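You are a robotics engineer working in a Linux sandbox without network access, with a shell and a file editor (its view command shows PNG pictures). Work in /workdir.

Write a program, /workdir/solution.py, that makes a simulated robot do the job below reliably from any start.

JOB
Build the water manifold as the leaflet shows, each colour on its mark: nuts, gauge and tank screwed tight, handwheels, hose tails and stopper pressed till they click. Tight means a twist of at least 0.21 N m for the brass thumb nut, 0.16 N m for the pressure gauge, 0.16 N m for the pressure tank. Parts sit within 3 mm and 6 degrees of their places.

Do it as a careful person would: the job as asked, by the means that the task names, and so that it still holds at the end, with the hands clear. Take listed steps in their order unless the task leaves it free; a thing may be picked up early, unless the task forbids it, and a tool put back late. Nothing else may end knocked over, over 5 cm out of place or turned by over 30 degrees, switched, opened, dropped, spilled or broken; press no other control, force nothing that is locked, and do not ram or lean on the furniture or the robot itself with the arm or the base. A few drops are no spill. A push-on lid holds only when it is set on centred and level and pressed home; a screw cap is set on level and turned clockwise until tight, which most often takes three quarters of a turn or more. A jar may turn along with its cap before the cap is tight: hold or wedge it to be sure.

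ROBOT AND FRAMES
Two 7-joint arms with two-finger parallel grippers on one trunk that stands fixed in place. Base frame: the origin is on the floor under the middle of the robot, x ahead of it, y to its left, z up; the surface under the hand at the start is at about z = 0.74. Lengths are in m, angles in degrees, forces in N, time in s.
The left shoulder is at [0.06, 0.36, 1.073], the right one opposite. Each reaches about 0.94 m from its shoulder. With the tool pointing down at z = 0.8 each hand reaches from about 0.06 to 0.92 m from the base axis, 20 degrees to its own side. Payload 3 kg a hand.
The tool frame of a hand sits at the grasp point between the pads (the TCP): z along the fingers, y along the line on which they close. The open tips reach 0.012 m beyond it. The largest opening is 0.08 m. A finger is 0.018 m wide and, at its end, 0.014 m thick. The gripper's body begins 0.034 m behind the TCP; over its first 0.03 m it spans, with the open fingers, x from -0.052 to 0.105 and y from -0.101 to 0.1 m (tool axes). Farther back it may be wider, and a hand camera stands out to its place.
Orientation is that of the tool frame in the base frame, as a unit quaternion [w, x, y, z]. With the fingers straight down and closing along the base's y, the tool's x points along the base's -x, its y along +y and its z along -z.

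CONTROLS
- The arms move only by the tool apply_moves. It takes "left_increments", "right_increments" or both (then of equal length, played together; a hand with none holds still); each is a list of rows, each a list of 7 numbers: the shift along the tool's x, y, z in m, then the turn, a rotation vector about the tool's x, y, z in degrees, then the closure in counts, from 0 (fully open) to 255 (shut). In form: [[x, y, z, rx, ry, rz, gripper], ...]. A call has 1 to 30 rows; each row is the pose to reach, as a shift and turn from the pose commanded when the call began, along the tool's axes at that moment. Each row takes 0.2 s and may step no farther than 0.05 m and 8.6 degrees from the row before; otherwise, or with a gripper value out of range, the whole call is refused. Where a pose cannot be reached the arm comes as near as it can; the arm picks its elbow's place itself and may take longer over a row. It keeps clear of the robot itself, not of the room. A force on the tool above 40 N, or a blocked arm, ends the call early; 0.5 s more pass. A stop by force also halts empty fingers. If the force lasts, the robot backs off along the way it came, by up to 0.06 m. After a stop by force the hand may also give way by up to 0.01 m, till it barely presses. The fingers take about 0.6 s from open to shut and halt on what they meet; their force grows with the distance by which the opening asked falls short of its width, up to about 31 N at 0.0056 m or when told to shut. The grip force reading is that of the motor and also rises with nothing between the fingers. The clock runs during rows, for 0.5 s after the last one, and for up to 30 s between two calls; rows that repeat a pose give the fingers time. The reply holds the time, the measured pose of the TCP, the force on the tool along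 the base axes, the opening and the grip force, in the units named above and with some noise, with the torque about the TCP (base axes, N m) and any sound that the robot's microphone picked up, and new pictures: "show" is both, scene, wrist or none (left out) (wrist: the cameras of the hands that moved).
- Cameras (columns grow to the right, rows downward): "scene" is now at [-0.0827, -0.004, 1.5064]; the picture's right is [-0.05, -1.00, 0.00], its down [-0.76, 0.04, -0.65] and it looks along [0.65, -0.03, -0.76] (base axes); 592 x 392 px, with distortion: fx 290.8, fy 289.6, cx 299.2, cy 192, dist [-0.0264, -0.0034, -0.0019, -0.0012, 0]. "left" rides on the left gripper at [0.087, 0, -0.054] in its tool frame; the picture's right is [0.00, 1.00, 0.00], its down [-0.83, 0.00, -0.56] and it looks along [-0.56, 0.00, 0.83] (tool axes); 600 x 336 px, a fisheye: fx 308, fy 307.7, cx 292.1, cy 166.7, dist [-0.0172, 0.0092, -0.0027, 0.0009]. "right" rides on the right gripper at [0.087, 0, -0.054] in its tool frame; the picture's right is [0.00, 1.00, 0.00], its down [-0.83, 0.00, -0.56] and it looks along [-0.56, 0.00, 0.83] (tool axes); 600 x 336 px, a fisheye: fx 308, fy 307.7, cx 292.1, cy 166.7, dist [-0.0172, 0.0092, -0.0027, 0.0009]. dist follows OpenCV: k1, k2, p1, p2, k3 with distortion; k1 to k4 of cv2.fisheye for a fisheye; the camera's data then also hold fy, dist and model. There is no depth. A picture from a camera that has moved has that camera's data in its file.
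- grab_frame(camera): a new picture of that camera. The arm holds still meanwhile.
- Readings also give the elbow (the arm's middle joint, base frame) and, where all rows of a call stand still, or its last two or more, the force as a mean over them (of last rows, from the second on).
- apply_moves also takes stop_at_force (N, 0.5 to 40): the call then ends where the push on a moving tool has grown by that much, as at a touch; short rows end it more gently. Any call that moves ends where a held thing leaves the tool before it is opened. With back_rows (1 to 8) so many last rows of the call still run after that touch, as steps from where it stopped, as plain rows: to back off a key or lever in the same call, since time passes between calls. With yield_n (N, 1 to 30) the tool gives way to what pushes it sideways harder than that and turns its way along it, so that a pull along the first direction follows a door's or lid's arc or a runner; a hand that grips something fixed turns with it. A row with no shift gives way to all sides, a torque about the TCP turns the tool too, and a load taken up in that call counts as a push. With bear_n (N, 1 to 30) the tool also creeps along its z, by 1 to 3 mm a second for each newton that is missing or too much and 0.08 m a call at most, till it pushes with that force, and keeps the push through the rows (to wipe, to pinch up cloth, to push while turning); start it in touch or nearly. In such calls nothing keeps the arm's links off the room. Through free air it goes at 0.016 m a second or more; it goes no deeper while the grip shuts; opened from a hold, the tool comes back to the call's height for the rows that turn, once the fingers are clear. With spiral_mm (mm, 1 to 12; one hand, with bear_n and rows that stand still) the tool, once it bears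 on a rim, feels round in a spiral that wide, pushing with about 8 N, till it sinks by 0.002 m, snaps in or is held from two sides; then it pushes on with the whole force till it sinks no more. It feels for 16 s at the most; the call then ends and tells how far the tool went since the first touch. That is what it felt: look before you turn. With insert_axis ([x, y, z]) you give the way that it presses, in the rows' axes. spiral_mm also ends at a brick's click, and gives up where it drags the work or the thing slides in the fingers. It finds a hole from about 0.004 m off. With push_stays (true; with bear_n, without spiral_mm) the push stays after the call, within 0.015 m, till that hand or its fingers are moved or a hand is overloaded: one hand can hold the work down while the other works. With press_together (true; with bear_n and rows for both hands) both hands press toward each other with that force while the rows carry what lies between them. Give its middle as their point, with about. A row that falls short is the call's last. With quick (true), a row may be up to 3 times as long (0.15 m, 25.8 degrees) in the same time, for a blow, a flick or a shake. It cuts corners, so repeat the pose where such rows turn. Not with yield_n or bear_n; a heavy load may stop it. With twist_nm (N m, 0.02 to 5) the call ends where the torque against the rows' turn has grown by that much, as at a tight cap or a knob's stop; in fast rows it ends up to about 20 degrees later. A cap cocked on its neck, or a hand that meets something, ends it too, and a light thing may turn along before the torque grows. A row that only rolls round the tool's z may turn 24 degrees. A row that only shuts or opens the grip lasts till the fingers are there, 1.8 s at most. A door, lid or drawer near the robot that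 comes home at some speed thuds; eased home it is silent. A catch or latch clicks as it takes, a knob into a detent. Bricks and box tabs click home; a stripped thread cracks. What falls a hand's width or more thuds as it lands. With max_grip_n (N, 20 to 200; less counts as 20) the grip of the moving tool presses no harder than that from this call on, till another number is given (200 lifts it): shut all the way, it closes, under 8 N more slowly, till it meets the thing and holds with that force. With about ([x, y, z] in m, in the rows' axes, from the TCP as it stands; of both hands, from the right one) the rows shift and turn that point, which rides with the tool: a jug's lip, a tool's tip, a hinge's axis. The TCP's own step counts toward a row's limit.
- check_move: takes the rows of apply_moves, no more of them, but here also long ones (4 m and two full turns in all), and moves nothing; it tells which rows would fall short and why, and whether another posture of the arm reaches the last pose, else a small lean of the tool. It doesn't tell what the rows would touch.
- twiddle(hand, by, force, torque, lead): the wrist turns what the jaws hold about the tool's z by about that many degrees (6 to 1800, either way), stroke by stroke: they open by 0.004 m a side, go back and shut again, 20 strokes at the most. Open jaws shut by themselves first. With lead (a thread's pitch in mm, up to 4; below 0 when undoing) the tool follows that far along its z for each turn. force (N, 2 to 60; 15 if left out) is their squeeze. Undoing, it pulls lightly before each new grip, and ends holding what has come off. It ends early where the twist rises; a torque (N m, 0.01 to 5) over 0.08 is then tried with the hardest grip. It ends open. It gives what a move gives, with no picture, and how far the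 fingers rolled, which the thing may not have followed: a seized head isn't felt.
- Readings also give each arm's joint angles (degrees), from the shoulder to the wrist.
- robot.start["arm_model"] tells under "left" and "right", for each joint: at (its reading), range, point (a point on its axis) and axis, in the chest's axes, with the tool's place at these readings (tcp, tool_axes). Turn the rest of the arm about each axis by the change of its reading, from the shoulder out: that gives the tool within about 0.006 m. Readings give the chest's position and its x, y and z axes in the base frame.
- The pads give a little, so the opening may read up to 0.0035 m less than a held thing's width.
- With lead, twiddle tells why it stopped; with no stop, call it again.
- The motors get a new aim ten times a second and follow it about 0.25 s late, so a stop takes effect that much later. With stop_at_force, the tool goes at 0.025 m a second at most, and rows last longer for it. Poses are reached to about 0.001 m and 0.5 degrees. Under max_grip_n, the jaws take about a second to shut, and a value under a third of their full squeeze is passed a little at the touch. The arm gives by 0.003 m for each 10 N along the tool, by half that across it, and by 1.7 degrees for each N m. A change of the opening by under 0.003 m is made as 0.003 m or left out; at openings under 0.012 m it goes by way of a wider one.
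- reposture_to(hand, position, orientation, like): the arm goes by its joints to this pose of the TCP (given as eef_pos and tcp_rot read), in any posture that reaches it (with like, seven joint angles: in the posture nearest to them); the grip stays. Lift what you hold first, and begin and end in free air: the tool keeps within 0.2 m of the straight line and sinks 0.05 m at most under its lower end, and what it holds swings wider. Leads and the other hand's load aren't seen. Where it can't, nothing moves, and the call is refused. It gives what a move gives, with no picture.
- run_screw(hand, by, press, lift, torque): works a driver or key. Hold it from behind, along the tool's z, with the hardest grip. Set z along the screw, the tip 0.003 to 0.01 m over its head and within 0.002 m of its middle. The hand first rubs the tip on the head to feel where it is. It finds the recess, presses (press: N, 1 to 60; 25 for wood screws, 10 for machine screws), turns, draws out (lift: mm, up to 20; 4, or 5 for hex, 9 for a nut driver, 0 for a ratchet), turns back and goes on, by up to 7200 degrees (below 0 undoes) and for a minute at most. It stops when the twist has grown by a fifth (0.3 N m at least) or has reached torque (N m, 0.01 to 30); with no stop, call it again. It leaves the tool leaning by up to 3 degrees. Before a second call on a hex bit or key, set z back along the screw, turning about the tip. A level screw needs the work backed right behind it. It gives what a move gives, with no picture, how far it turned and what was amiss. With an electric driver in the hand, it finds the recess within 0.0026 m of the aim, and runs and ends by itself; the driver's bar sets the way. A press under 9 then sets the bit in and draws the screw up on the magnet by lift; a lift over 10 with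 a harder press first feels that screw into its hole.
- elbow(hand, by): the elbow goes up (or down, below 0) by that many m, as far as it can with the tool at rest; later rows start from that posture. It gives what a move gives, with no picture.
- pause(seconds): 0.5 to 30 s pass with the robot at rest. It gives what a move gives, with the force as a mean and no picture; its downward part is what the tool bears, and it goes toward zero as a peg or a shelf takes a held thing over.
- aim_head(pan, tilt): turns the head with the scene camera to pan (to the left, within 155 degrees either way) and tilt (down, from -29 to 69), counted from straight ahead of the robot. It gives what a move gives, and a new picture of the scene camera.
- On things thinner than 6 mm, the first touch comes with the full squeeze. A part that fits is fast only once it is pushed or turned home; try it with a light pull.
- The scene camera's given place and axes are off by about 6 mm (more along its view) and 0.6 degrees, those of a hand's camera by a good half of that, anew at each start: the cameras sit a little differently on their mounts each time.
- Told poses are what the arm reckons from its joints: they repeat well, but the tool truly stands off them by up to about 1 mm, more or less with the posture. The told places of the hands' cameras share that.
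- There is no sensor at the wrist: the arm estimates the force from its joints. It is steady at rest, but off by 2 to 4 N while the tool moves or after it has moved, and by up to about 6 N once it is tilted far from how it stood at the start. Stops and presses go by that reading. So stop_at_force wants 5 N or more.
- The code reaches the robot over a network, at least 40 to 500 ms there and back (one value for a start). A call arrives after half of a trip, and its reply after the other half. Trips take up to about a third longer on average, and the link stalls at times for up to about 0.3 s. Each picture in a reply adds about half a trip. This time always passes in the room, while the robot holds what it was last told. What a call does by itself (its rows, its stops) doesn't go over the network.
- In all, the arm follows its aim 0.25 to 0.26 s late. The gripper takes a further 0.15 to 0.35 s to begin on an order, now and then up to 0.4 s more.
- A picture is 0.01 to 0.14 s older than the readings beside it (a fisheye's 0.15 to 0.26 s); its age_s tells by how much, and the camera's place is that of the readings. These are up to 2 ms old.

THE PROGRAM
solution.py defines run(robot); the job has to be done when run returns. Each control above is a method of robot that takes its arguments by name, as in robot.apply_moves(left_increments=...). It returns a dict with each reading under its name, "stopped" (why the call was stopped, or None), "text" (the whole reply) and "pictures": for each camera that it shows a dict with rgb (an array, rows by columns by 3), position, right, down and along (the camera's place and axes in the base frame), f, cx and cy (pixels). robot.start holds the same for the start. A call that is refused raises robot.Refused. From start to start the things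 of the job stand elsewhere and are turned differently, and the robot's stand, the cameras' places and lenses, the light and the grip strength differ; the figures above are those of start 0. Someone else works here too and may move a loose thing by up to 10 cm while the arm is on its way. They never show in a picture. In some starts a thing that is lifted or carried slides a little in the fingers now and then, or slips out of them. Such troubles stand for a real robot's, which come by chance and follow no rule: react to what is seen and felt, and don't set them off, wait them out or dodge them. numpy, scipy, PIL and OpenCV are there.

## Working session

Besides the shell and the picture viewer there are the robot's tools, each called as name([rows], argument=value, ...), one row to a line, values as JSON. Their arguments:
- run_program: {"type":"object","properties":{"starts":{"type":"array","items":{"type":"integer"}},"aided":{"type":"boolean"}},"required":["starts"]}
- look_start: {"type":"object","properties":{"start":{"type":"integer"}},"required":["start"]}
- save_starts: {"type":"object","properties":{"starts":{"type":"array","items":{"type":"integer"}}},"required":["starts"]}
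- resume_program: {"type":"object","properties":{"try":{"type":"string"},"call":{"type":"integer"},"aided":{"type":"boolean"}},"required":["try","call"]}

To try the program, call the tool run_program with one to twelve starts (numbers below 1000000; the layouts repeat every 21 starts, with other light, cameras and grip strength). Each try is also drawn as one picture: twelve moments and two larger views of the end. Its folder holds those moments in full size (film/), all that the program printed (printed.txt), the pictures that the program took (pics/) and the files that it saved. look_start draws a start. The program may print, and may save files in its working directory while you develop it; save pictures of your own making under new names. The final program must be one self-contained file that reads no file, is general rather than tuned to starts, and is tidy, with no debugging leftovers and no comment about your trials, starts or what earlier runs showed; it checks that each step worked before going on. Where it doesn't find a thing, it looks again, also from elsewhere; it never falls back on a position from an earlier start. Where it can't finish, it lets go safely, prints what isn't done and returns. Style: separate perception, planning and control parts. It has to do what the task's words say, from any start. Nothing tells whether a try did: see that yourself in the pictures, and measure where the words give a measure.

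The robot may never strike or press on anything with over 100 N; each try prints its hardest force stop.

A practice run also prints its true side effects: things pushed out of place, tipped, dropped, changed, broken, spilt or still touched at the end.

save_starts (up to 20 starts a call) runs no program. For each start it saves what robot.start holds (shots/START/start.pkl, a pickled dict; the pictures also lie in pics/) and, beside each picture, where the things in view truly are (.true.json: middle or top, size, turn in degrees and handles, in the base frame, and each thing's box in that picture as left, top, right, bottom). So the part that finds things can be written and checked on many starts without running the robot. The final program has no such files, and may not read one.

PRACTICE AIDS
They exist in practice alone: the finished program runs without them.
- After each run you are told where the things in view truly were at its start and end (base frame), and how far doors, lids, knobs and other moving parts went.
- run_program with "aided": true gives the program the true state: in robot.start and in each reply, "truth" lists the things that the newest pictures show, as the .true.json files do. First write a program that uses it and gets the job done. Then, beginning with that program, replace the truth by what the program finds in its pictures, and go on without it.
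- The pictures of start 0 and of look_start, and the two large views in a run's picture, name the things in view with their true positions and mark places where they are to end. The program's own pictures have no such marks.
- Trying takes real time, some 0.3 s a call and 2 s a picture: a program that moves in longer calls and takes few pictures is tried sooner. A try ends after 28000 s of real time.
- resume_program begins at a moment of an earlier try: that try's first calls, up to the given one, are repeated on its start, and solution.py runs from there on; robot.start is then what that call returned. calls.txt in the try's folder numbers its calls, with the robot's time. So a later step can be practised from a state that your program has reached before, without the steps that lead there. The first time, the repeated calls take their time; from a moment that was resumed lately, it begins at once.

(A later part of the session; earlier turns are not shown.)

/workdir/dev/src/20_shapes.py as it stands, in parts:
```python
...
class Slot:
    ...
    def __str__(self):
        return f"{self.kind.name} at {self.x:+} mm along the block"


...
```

View /workdir/v/a.png

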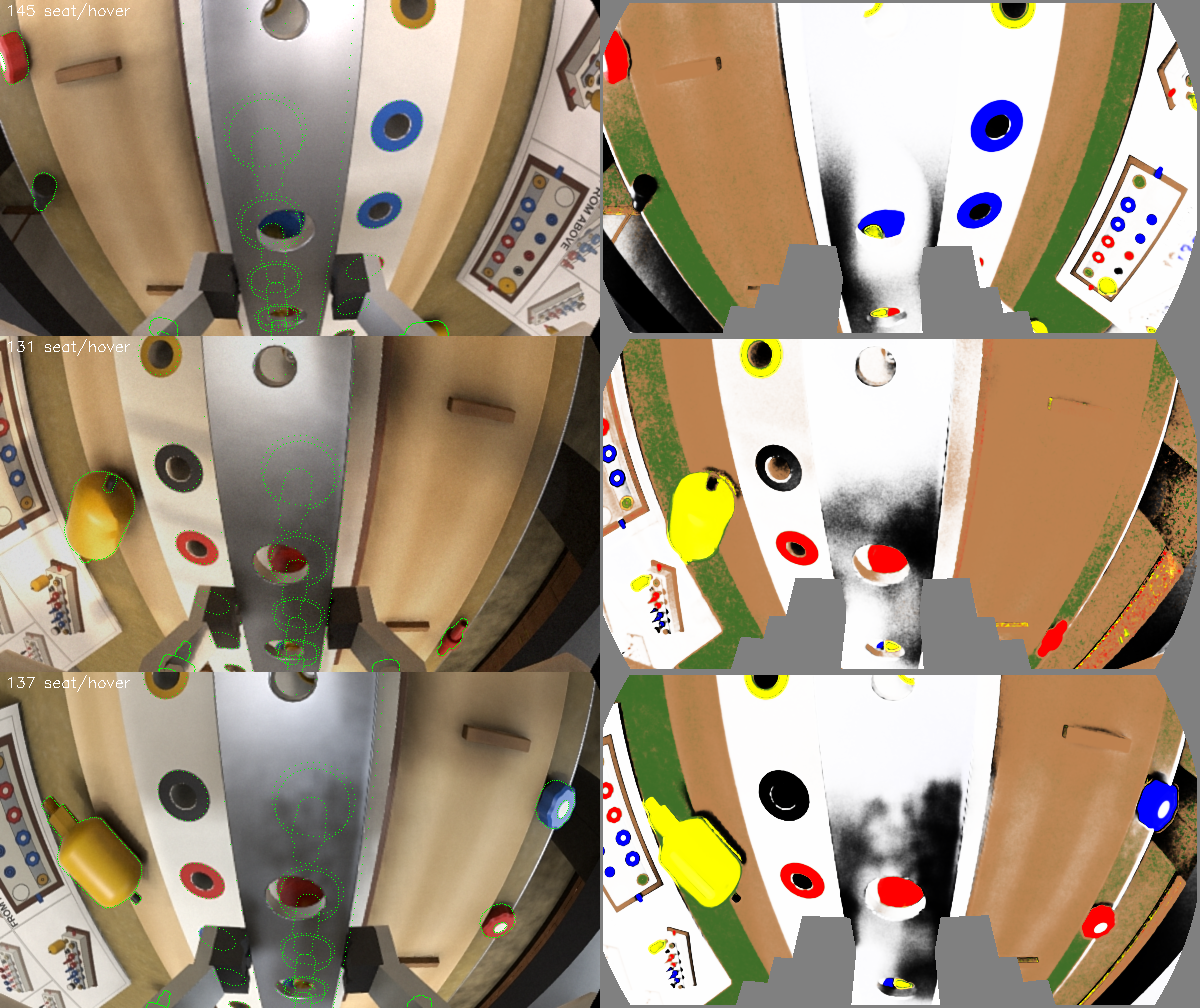

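```bash
cd /workdir; for r in 014_start1 014_start4 014_start10; do grep -h " slot " runs/$r/log.txt | sed 's/ mm along the block//' | awk '{$2="";print}' | cut -c1-100 | paste - - ; echo; done; grep -h "block ag" runs/014_start{4,10}/log.txt | awk '$5<0.6 || $7<40' | paste - -
```

```text
62  slot blue cartridge at -78 ag 0.35 n 33 share 0.67 [ 0.04 -0.01 -0.21]	77  slot blue cartridge at -26 ag 0.26 n 24 share 0.67 [-0.03 0.04 0.3 ]
103  slot red cartridge at +26 ag 0.28 n 26 share 0.71 [-0.1 -0.05 -1.59]	135  slot red cartridge at +78 ag 0.28 n 27 share 0.74 [ 0.11 0.05 -1.25]
172  slot keeper plate at +0 ag 0.14 n 12 share 0.51 [ 0.2 -0.01 0.59]	191  slot thumb nut at -134 ag 0.82 n 59 share 0.89 [ 0.22 -0.05 5.7 ]
219  slot thumb nut at -134 ag 0.81 n 58 share 0.90 [ 0.03 0. -0.27]	237  slot thumb nut at +134 ag 0.78 n 56 share 0.88 [-0.09 0.03 5.48]
265  slot thumb nut at +134 ag 0.89 n 64 share 0.87 [-0.02 -0.01 -0.52]	291  slot blue hose tail at -78 ag 0.40 n 23 share 1.00 [ 0.13 -0.12 0.97]
302  slot blue hose tail at -78 ag 0.45 n 26 share 1.00 [-0. -0.12 -0.54]	352  slot blue hose tail at -26 ag 0.36 n 21 share 1.00 [0.12 0.06 0.73]

63  slot blue cartridge at -78 ag 0.38 n 36 share 0.68 [ 0.18 -0.22 -0.8 ]	89  slot blue cartridge at -26 ag 0.25 n 23 share 0.64 [ 0.13 -0.22 -0.88]
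104  slot red cartridge at +26 ag 0.26 n 24 share 0.69 [ 0.06 -0.16 -0.19]	119  slot red cartridge at +78 ag 0.31 n 29 share 0.70 [-0.04 0.2 -0.89]
140  slot keeper plate at +0 ag 0.11 n 10 share 0.48 [ 0.16 -0.01 -0.33]	157  slot thumb nut at -134 ag 0.78 n 56 share 0.90 [ 0. -0.04 5.9 ]
190  slot thumb nut at -134 ag 0.86 n 62 share 0.88 [ 0.02 -0.06 -0.23]	207  slot thumb nut at +134 ag 0.85 n 61 share 0.86 [0.33 0.03 5.82]
237  slot thumb nut at +134 ag 0.74 n 53 share 0.84 [ 0.22 0.28 -0.46]	263  slot blue hose tail at -78 ag 0.42 n 24 share 0.98 [-0.01 -0.01 0.34]
274  slot blue hose tail at -78 ag 0.47 n 28 share 0.98 [ 0.04 -0.04 -0.35]	304  slot blue hose tail at -26 ag 0.35 n 21 share 0.99 [ 0.05 -0.09 0.17]
315  slot blue hose tail at -26 ag 0.44 n 25 share 1.00 [-0.01 -0.01 -0.7 ]	344  slot red hose tail at +26 ag 0.37 n 22 share 1.00 [0.02 0.05 1.06]
376  slot blanking stopper at +78 ag 0.20 n 10 share 0.99 [0.03 0.07 0.22]	404  slot blue handwheel at -78 ag 0.64 n 62 share 0.98 [0.04 0.46 3.18]
429  slot blue handwheel at -26 ag 0.72 n 70 share 0.95 [0.46 0.09 0.34]	

62  slot blue cartridge at -78 ag 0.38 n 35 share 0.69 [ 0.03 -0.02 -0.83]	88  slot blue cartridge at -26 ag 0.28 n 26 share 0.69 [-0.03 0.06 -1.14]
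102  slot red cartridge at +26 ag 0.29 n 28 share 0.76 [ 0.06 -0.15 -1.44]	128  slot red cartridge at +78 ag 0.35 n 33 share 0.68 [-0.16 -0.12 -0.19]
144  slot keeper plate at +0 ag 0.14 n 12 share 0.50 [ 0.02 -0.01 0.12]	161  slot thumb nut at -134 ag 0.78 n 56 share 0.92 [-0.04 -0.03 5.67]
191  slot thumb nut at -134 ag 0.82 n 59 share 0.90 [ 0.02 -0.05 -0.66]	207  slot thumb nut at +134 ag 0.88 n 63 share 0.90 [0.08 0.02 5.53]
237  slot thumb nut at +134 ag 0.88 n 63 share 0.85 [ 0.11 0.26 -0.33]	263  slot blue hose tail at -78 ag 0.41 n 24 share 1.00 [ 0.04 -0.08 0.77]
274  slot blue hose tail at -78 ag 0.42 n 25 share 1.00 [-0.02 -0.07 -0.86]	323  slot blue hose tail at -26 ag 0.33 n 20 share 1.00 [ 0.05 -0.13 -0.17]
334  slot blue hose tail at -26 ag 0.25 n 14 share 1.00 [-0.04 0. -6.07]	362  slot red hose tail at +26 ag 0.34 n 20 share 1.00 [-0.01 -0.06 1.27]
418  slot blanking stopper at +78 ag 0.47 n 23 share 0.99 [ 0.1 -0.12 0.23]	438  slot blue handwheel at -78 ag 0.71 n 69 share 0.99 [0.15 0.2 1.61]
471  slot blue handwheel at -26 ag 0.71 n 69 share 0.96 [ 0.23 -0.08 2.07]	494  slot red handwheel at +26 ag 0.67 n 65 share 0.97 [0.22 0.24 1.62]
516  slot red handwheel at +78 ag 0.65 n 63 share 0.96 [-0.17 -0.11 1.02]	

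  63   134 slot blue cartridge at -78 mm along the block ag 0.38 n 36 share 0.68 [ 0.18 -0.22 -0.8 ]	  89   191 slot blue cartridge at -26 mm along the block ag 0.25 n 23 share 0.64 [ 0.13 -0.22 -0.88]
 104   219 slot red cartridge at +26 mm along the block ag 0.26 n 24 share 0.69 [ 0.06 -0.16 -0.19]	 140   289 slot keeper plate at +0 mm along the block ag 0.11 n 10 share 0.48 [ 0.16 -0.01 -0.33]
 157   321 slot thumb nut at -134 mm along the block ag 0.78 n 56 share 0.90 [ 0.   -0.04  5.9 ]	 190   437 slot thumb nut at -134 mm along the block ag 0.86 n 62 share 0.88 [ 0.02 -0.06 -0.23]
 404  1003 block ag 0.47 n 88 [-0.96 -0.51  0.  ] 0.05	 404  1003 slot blue handwheel at -78 mm along the block ag 0.64 n 62 share 0.98 [0.04 0.46 3.18]
 419  1044 block ag 0.42 n 60 [-0.6   4.16  0.  ] 0.56	 420  1046 block ag 0.59 n 81 [-1.56 -0.41 -0.  ] -0.72
 429  1064 slot blue handwheel at -26 mm along the block ag 0.72 n 70 share 0.95 [0.46 0.09 0.34]	  62   117 slot blue cartridge at -78 mm along the block ag 0.38 n 35 share 0.69 [ 0.03 -0.02 -0.83]
  88   167 slot blue cartridge at -26 mm along the block ag 0.28 n 26 share 0.69 [-0.03  0.06 -1.14]	 102   194 slot red cartridge at +26 mm along the block ag 0.29 n 28 share 0.76 [ 0.06 -0.15 -1.44]
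 144   271 slot keeper plate at +0 mm along the block ag 0.14 n 12 share 0.50 [ 0.02 -0.01  0.12]	 161   300 slot thumb nut at -134 mm along the block ag 0.78 n 56 share 0.92 [-0.04 -0.03  5.67]
 191   414 slot thumb nut at -134 mm along the block ag 0.82 n 59 share 0.90 [ 0.02 -0.05 -0.66]	 357   797 block ag 0.53 n 81 [1.33 0.94 0.  ] 0.09
 362   806 block ag 0.55 n 92 [0.25 0.18 0.  ] -0.13	 402   891 block ag 0.39 n 38 [-0.47 -0.22  0.  ] 0.01
 438   958 slot blue handwheel at -78 mm along the block ag 0.71 n 69 share 0.99 [0.15 0.2  1.61]	 452   993 block ag 0.56 n 53 [ 0.45 -0.24 -0.  ] -0.17
 453   994 block ag 0.57 n 54 [-0.02 -0.13  0.  ] -0.06	 462  1013 block ag 0.58 n 56 [0.12 0.37 0.  ] 0.0
 471  1028 slot blue handwheel at -26 mm along the block ag 0.71 n 69 share 0.96 [ 0.23 -0.08  2.07]	 494  1069 slot red handwheel at +26 mm along the block ag 0.67 n 65 share 0.97 [0.22 0.24 1.62]
```

```bash
cd /workdir; wc -l dev/src/*; cat dev/src/00_head* dev/src/10_geometry* dev/src/20_shapes*
```

```text
   18 dev/src/00_head.py
  155 dev/src/10_geometry.py
  239 dev/src/20_shapes.py
  347 dev/src/30_views.py
  311 dev/src/40_scene.py
  409 dev/src/50_planning.py
  515 dev/src/60_control.py
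 1994 total
"""Builds the water manifold with two arms and their wrist cameras.

The file has five parts: geometry, the shapes of the kit, perception, planning and control.
Lengths are in metres and angles in degrees unless a name says otherwise.
"""
import itertools
from dataclasses import dataclass, replace
from functools import cache, cached_property

import cv2
import numpy as np
from scipy.linalg import block_diag
from scipy.spatial.distance import cdist
from scipy.spatial.transform import Rotation
from scipy.special import expit

MM = 0.001
SIDES = ("left", "right")


# ======================================================================================
# Geometry
# ======================================================================================

AHEAD, LEFT, UP = np.eye(3)


def norm(vectors):
    return np.linalg.norm(vectors, axis=-1)


def unit(vectors):
    vectors = np.asarray(vectors, float)
    return vectors / (norm(vectors)[..., None] + 1e-12)


def wrap(degrees):
    return (degrees + 180) % 360 - 180


def angle_between(a, b):
    return np.degrees(np.arccos(np.clip(np.dot(unit(a), unit(b)), -1, 1)))


def heading(vector):
    return np.degrees(np.arctan2(vector[..., 1], vector[..., 0]))


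def spun(rotation_vector):
    return Rotation.from_rotvec(rotation_vector).as_matrix()


def turn(axis, degrees):
    return spun(unit(axis) * np.radians(degrees))


def swing(a, b):
    """The shortest rotation that takes direction a to direction b."""
    axis = np.cross(a, b)
    if norm(axis) < 1e-9:
        axis = np.cross(a, LEFT if abs(a[1]) < 0.9 else AHEAD)
    return turn(axis, angle_between(a, b))


def axes_from(z, y):
    """Axes with the given z, and a y as near to the given one as can be."""
    z = unit(z)
    x = unit(np.cross(y, z))
    return np.column_stack([x, np.cross(z, x), z])


def tool_axes(spin=0.0, pointing=-UP):
    """Axes of a tool that points down, is spun about the vertical and then swung to `pointing`."""
    return swing(-UP, pointing) @ turn(UP, spin) @ np.diag([-1.0, 1, -1])


def spin_of(axes):
    return heading(-swing(axes[:, 2], -UP) @ axes[:, 0])


class Pose:
    """A position p and axes R (as columns)."""

    def __init__(self, p=(0, 0, 0), R=np.eye(3)):
        self.p, self.R = np.array(p, float), np.array(R, float)
        self.x, self.y, self.z = self.R.T

    def __matmul__(self, other):
        return Pose(self.p + self.R @ other.p, self.R @ other.R)

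    def inverse(self):
        return Pose(-self.p @ self.R, self.R.T)

    def apply(self, points):
        return np.asarray(points) @ self.R.T + self.p

    def local(self, points):
        return (np.asarray(points) - self.p) @ self.R

    def shifted(self, vector):
        return Pose(self.p + vector, self.R)

    def turned(self, rotation, about=None):
        about = self.p if about is None else about
        return Pose(about + rotation @ (self.p - about), rotation @ self.R)

    def backed(self, distance):
        return self.shifted(-distance * self.z)

    def is_near(self, other, distance, degrees):
        return norm(self.p - other.p) < distance and np.trace(self.R.T @ other.R) > 1 + 2 * np.cos(np.radians(degrees))


def flat_pose(position, yaw):
    return Pose(position, turn(UP, yaw))


class Chain:
    """Kinematics of one arm, from the model that the robot gives."""

    MARGINS = np.radians([(5, -5), (5, -5), (5, -5), (23, 5), (12, -12), (6, -6), (16, -16)])

    def __init__(self, model, chest):
        self.rest = np.radians(model["at"])
        self.limits = np.radians(model["range"]) + self.MARGINS
        self.points = chest.apply(model["point"])
        self.axes = unit(np.array(model["axis"]) @ chest.R.T)
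        self.tool = chest @ Pose(model["tcp"], np.transpose(model["tool_axes"]))
        self.shoulder = self.points[0]

    def forward(self, joints):
        """Tool position, tool axes, joint axes and joint points for rows of joint angles (rad)."""
        R, t = np.tile(np.eye(3), (len(joints), 1, 1)), np.zeros((len(joints), 3))
        axes, points = [], []
        for axis, point, change in zip(self.axes, self.points, (joints - self.rest).T):
            axes.append(R @ axis)
            points.append(R @ point + t)
            Q = spun(axes[-1] * change[:, None])
            R, t = Q @ R, np.einsum("nij,nj->ni", Q, t - points[-1]) + points[-1]
        return R @ self.tool.p + t, R @ self.tool.R, np.stack(axes, 1), np.stack(points, 1)

    def solve(self, poses):
        """Elbow-up joint angles for each pose, and whether they lie safely within the limits."""
        goal_p, goal_R = np.array([pose.p for pose in poses]), np.array([pose.R for pose in poses])
        joints, free = np.tile(self.rest, (len(poses), 1)), [0, 1, 3, 4, 5]
        joints[:, 2] = 0
        joints[:, 0] = self.axes[0, 2] * np.radians(heading(goal_p - 0.2 * goal_R[..., 2] - self.shoulder))
        for _ in range(14):
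            p, R, axes, points = self.forward(joints)
            miss = np.hstack([goal_p - p, 0.2 * (goal_R[..., 2] - R[..., 2])])
            J = np.concatenate([np.cross(axes, p[:, None] - points), 0.2 * np.cross(axes, R[:, None, :, 2])], 2)[:, free]
            step = np.linalg.solve(J @ J.transpose(0, 2, 1) + 2e-4 * np.eye(5), J @ miss[..., None])[..., 0]
            joints[:, free] += step / np.maximum(1, 2 * np.abs(step).max(1, keepdims=True))
        roll = np.arctan2((np.cross(R[..., 0], goal_R[..., 0]) * axes[:, 6]).sum(1), (R[..., 0] * goal_R[..., 0]).sum(1))
        middle = self.limits[6].mean()
        joints[:, 6] = middle + np.radians(wrap(np.degrees(joints[:, 6] + roll - middle)))
        inside = (joints > self.limits[:, 0]) & (joints < self.limits[:, 1])
        return joints, inside.all(1) & (norm(miss) < 3 * MM)

    def spin_change(self, joints, start, goal):
        """The tool's spin from its present pose to a goal, the way round that the wrist's range allows."""
        senses = np.array([self.axes[0, 2], -np.sign(self.axes[6] @ self.tool.z)])
        rough = np.degrees(senses @ (self.solve([goal])[0][0] - joints)[[0, 6]] + self.axes[0, 2] * -joints[2])
        return rough + wrap(spin_of(goal.R) - spin_of(start.R) - rough)

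    def roll_range(self, joints):
        """How far the wrist can still roll the tool about its z: backwards (negative) and forwards."""
        return np.sort(np.degrees(self.limits[6] - joints[6]) * np.sign(self.axes[6] @ self.tool.z))

    def deflection(self, joints, offsets):
        """How far small offsets of the joints carry the tool from its told pose."""
        _, _, axes, points = self.forward(joints[None])
        return Pose(offsets @ np.cross(points[0], axes[0]), spun(offsets @ axes[0]))


# ======================================================================================
# Shapes of the kit, the bench and the hand (tables in mm)
# ======================================================================================

RED, BLUE, BRASS, BLACK, PALE, GREY, WOOD, BENCH, HOLE = range(9)


@dataclass
class Solid:
    """A convex piece of one colour: the points that span it, and points all over its surface."""
    colour: int
    corners: np.ndarray
    skin: np.ndarray

    @cached_property
    def bounds(self):
        return self.corners.min(0), self.corners.max(0)


def circle(radius, height, count):
    angles = np.arange(count) * 2 * np.pi / count
    return np.column_stack([radius * np.cos(angles), radius * np.sin(angles), np.full(count, height)])


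def lathe(colour, *profile, at=(0, 0)):
    """A turned piece from (height, radius) pairs."""
    edge = np.array([(profile[0][0], 0), *profile, (profile[-1][0], 0)], float)
    stations = np.vstack([np.linspace(a, b, int(norm(b - a) / 4) + 1, endpoint=False) for a, b in zip(edge, edge[1:])])
    skin = np.vstack([circle(radius, height, int(1.6 * radius) + 1) for height, radius in stations])
    corners = np.vstack([circle(radius, height, 32) for height, radius in profile])
    return Solid(colour, (corners + [*at, 0]) * MM, (skin + [*at, 0]) * MM)


def cuboid(colour, *spans, spacing=5):
    grid = np.array(list(itertools.product(*(np.linspace(a, b, int((b - a) / spacing) + 2) for a, b in spans))))
    outside = ((grid == grid.min(0)) | (grid == grid.max(0))).any(1)
    return Solid(colour, np.array(list(itertools.product(*spans))) * MM, grid[outside] * MM)


@dataclass(eq=False)
class Kind:
    """One sort of part. Its z runs along its axis, from the foot that goes on or into the block."""
    name: str
    solids: list
    count: int = 1
    rests: tuple = (0,)        # the tilts at which it rests on a level top
    leans: tuple = ()          # tilts at which it may lean on something
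    grips: tuple = ()          # (height of the TCP, width, angles between the hand and the axis)
    end_grip: tuple = ()       # (height of the TCP, width, distance off the axis) to take it by its ends
    touch: float = 0.0         # height of its foot over the block where it can first meet something
    entered: float = 0.0       # height of its foot once it is on or in, before it is pressed or screwed
    seated: float = 0.0        # height of its foot in the end
    clicks: bool = False
    turns: float = 0.0
    torque: float = 0.0

    @cached_property
    def skin(self):
        return np.vstack([solid.skin for solid in self.solids])

    @cached_property
    def length(self):
        return self.skin[:, 2].max()

    @cached_property
    def middle(self):
        return (self.skin.min(0) + self.skin.max(0)) / 2

    @cached_property
    def radius(self):
        return norm(self.skin - self.middle).max()

    @cached_property
    def colours(self):
        return sorted({solid.colour for solid in self.solids})

    @property
    def is_tippy(self):
        """Whether it has to be screwed in some way before it stands by itself."""
        return self.touch - self.entered < 5 * MM

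    @property
    def pitch(self):
        return (self.entered - self.seated) / self.turns

    @cached_property
    def installed(self):
        """What shows of it above the block."""
        solids = [solid for solid in self.solids if solid.bounds[1][2] > 1 * MM - self.seated]
        return replace(self, solids=solids)


@dataclass(eq=False)
class Body:
    kind: Kind
    pose: Pose
    views: tuple = ()          # the views that show it in this pose

    @property
    def centre(self):
        return self.pose.apply(self.kind.middle)

    @property
    def tilt(self):
        return angle_between(self.pose.z, UP)

    @cached_property
    def skin(self):
        return self.pose.apply(self.kind.skin)


ALONG, ACROSS, REVERSED = (0, 25, 45), (90, 70, 110, 130), (180, 155)


def cartridge(name, colour):
    return Kind(f"{name} cartridge", [
        lathe(BRASS, (0, 10.5), (0.8, 11.3), (24, 11.3)), lathe(colour, (24, 14.9), (31.5, 14.9)),
        lathe(BRASS, (31.5, 5.7), (51, 5.7)), lathe(BRASS, (51, 4), (60.5, 4))],
        count=2, rests=(0, 81), leans=(60, 100), grips=((45, 11.4, ALONG), (12, 22.6, ACROSS)), end_grip=(30, 60.5, 0),
        entered=-24 * MM, seated=-24 * MM)


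def hose_tail(name, colour, count):
    return Kind(f"{name} hose tail", [
        lathe(colour, (0, 4.5), (1.5, 5.8), (24.3, 5.8)), lathe(colour, (24.3, 10.2), (37.8, 10.2)),
        lathe(colour, (37.8, 4.7), (62, 4.7)), *(lathe(colour, (foot, 5.9), (foot + 7, 4.8)) for foot in (41, 48, 55))],
        count=count, rests=(0, 90, 180), leans=(70, 110), end_grip=(31, 62, 0),
        grips=((51, 11.5, ALONG), (12, 11.6, ACROSS + REVERSED), (25, 20.4, ACROSS), (34, 20.4, ACROSS)),
        entered=-22.7 * MM, seated=-24 * MM, clicks=True)


def handwheel(name, colour):
    return Kind(f"{name} handwheel", [
        lathe(colour, (0, 15.2), (3, 16.7), (12, 16.7), (14.5, 15.1)), lathe(PALE, (14.5, 6.7), (15, 6.7))],
        count=2, rests=(0, 180), leans=(35, 90, 145), grips=((13, 33.4, ALONG), (7, 33.4, (135,)), (1.5, 33.4, REVERSED)),
        touch=37 * MM, entered=29.3 * MM, seated=28 * MM, clicks=True)


THREAD = lathe(BRASS, (0, 4.7), (1, 5.7), (12, 5.7))
CARTRIDGES = {RED: cartridge("red", RED), BLUE: cartridge("blue", BLUE)}
HANDWHEELS = {RED: handwheel("red", RED), BLUE: handwheel("blue", BLUE)}
STOPPER = Kind("blanking stopper", [lathe(BLACK, (0, 4.3), (2, 5.8), (24.3, 5.8)), lathe(BLACK, (24.3, 10.3), (37.7, 10.3))],
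               rests=(0, 79, 180), leans=(100,), end_grip=(19, 37.7, 0),
               grips=((38, 20.6, ALONG), (11, 11.6, ACROSS + REVERSED), (31, 20.6, ACROSS)),
               entered=-22.7 * MM, seated=-24 * MM, clicks=True)
TAILS = {RED: hose_tail("red", RED, 1), BLUE: hose_tail("blue", BLUE, 2), BLACK: STOPPER}
NUT = Kind("thumb nut", [lathe(BLACK, (0, 3), (0.1, 3)), lathe(BRASS, (0.1, 7), (6.2, 7)),
                         lathe(BRASS, (6.2, 14.3), (15.3, 14.3)), lathe(BLACK, (15.3, 3), (15.4, 3))],
           count=2, rests=(0, 180), leans=(35, 90, 145), grips=((15, 28.6, ALONG), (9, 28.6, (135,)), (2, 28.6, REVERSED)),
           touch=30 * MM, entered=19.3 * MM, seated=13 * MM, turns=6.0, torque=0.21)
GAUGE = Kind("pressure gauge", [THREAD, lathe(BRASS, (12, 8.4), (31.4, 8.4)), lathe(BLACK, (31.4, 20.6), (49.5, 20.6)),
                                lathe(PALE, (49.5, 19.2), (50, 19.2))],
             rests=(0, 65, 90, 180), end_grip=(25, 50, 0),
             grips=((47, 41.2, ALONG), (19, 16.8, ACROSS), (15, 16.8, ACROSS + REVERSED)),
             entered=-2.5 * MM, seated=-8 * MM, turns=3.5, torque=0.16)
TANK = Kind("pressure tank", [
    THREAD, lathe(BRASS, (12, 9), (32, 9)), lathe(BLACK, (101, 3.8), (111.6, 3.8)),
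    lathe(BRASS, (32, 11), (36, 19), (40, 23.6), (44, 25.1), (89, 25.1), (93, 23.6), (97, 19), (101, 11))],
    rests=(0, 90), leans=(75,), grips=((85, 50.2, ALONG), (55, 50.2, ACROSS)), end_grip=(66.5, 69, 22),
    entered=-2.5 * MM, seated=-8 * MM, turns=3.5, torque=0.16)
ROUND_PARTS = [*CARTRIDGES.values(), *TAILS.values(), *HANDWHEELS.values(), NUT, GAUGE, TANK]

PORT_XS, END_X, VALVE_ROW, TAIL_ROW = (-78, -26, 26, 78), 134, -30, 30
VALVE_MARKS, TAIL_MARKS = (BLUE, BLUE, RED, RED), (BLUE, BLUE, RED, BLACK)
PLATE = Kind("keeper plate", [cuboid(GREY, (-149, 149), (-16, 16), (0, 5)),
                              *(lathe(HOLE, (5, 8), (5.1, 8), at=(x, 0)) for x in PORT_XS),
                              *(lathe(HOLE, (5, 4), (5.1, 4), at=(x, 0)) for x in (-END_X, END_X))],
             touch=37 * MM, entered=8 * MM, seated=8 * MM)


def mark(colour, radius, x, y):
    return lathe(colour, (0, radius), (0.1, radius), at=(x, y))


# The block's origin lies on its top, amid the coloured marks.
MARKS = Kind("marks", [*(mark(colour, 17.5, x, VALVE_ROW) for x, colour in zip(PORT_XS, VALVE_MARKS)),
                       *(mark(colour, 13, x, TAIL_ROW) for x, colour in zip(PORT_XS, TAIL_MARKS)),
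                       *(mark(BRASS, 10.4, x, TAIL_ROW) for x in (-END_X, END_X))])
BLOCK = Kind("block", [
    cuboid(WOOD, (-173, 173), (-72, 68), (-50, -38)), cuboid(PALE, (-158, 158), (-60, 56), (-38, 0)),
    cuboid(BLUE, (-184, -158), (-7, 7), (-27, -13)), cuboid(RED, (158, 184), (-7, 7), (-27, -13)), *MARKS.solids,
    *(lathe(BRASS, (0, 7), (8, 7), at=(x, VALVE_ROW)) for x in (-END_X, END_X)),
    *(lathe(GREY, (8, 3), (30, 3), at=(x, VALVE_ROW)) for x in (-END_X, END_X))])
BLOCK_HEIGHT, BOARD_HEIGHT, BENCH_HEIGHT = 50 * MM, 9 * MM, 0.74

# The board's origin lies amid its top; it carries ring holders and two cradles for the plate.
BOARD = Kind("board", [cuboid(WOOD, (-420, 420), (-165, 165), (-0.1, 0), spacing=1000)])
BOARD_RIM = Kind("rim", [*(cuboid(WOOD, (-420, 420), (y, y), (-9, 0)) for y in (-165, 165)),
                         *(cuboid(WOOD, (x, x), (-165, 165), (-9, 0)) for x in (-420, 420))])
HOLDERS = Kind("holders", [
    *(lathe(WOOD, (0, radius), (height, radius), at=(side * x, y)) for side in (-1, 1) for x, y, radius, height in (
        (250, -125, 12, 12), (325, -125, 12, 12), (250, 20, 17.5, 8), (325, 20, 17.5, 8), (270, 115, 18, 12))),
    *(cuboid(WOOD, (x - 5, x + 5), (-137, -93), (0, 10)) for x in (-104, 104))])

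# The leaflet's origin lies amid its lower edge, with y up the sheet.
LEAFLET = Kind("leaflet", [cuboid(GREY, (-210, 210), (0, 300), (-1, 0))])
LEAFLET_SLOPE = 62


@dataclass(eq=False)
class Slot:
    """The place of a part on the block."""
    kind: Kind
    x: float
    y: float

    def pose(self, block, height):
        return block @ Pose([self.x * MM, self.y * MM, height])

    def __str__(self):
        return f"{self.kind.name} at {self.x:+} mm along the block"


# The parts in the order that the leaflet gives.
SLOTS = [*(Slot(CARTRIDGES[colour], x, VALVE_ROW) for x, colour in zip(PORT_XS, VALVE_MARKS)),
         Slot(PLATE, 0, VALVE_ROW), Slot(NUT, -END_X, VALVE_ROW), Slot(NUT, END_X, VALVE_ROW),
         *(Slot(TAILS[colour], x, TAIL_ROW) for x, colour in zip(PORT_XS, TAIL_MARKS)),
         *(Slot(HANDWHEELS[colour], x, VALVE_ROW) for x, colour in zip(PORT_XS, VALVE_MARKS)),
         Slot(GAUGE, -END_X, TAIL_ROW), Slot(TANK, END_X, TAIL_ROW)]


def hand_boxes(gap):
    """The hand as boxes in the tool frame: the fingers, then palm, housing, camera, stalk and wrist."""
    h = gap / 2 / MM
    finger = [((-9, 9), (h, h + 14), (-34, 12)), ((-10, 10), (h, h + 19), (-34, -6)), ((-11, 11), (h, h + 26), (-34, -16))]
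    mirrored = [(x, (-y[1], -y[0]), z) for x, y, z in finger]
    body = [((-18, 18), (-101, 101), (-60, -34)), ((-23, 23), (-102, 102), (-100, -60)), ((-27, 27), (-70, 70), (-100, -40)),
            ((-53, -25), (-20, 20), (-82, -38)), ((70, 118), (-20, 20), (-85, -41)), ((25, 75), (-12, 12), (-100, -60)),
            ((-60, 60), (-60, 60), (-290, -100))]
    return np.array(finger + mirrored + body) * MM


FINGER_BOXES, FINGER_REACH, WIDEST_OPENING = 6, 12 * MM, 80 * MM


def box_corners(boxes):
    return boxes[:, [0, 1, 2], np.array(list(itertools.product((0, 1), repeat=3)))]
```

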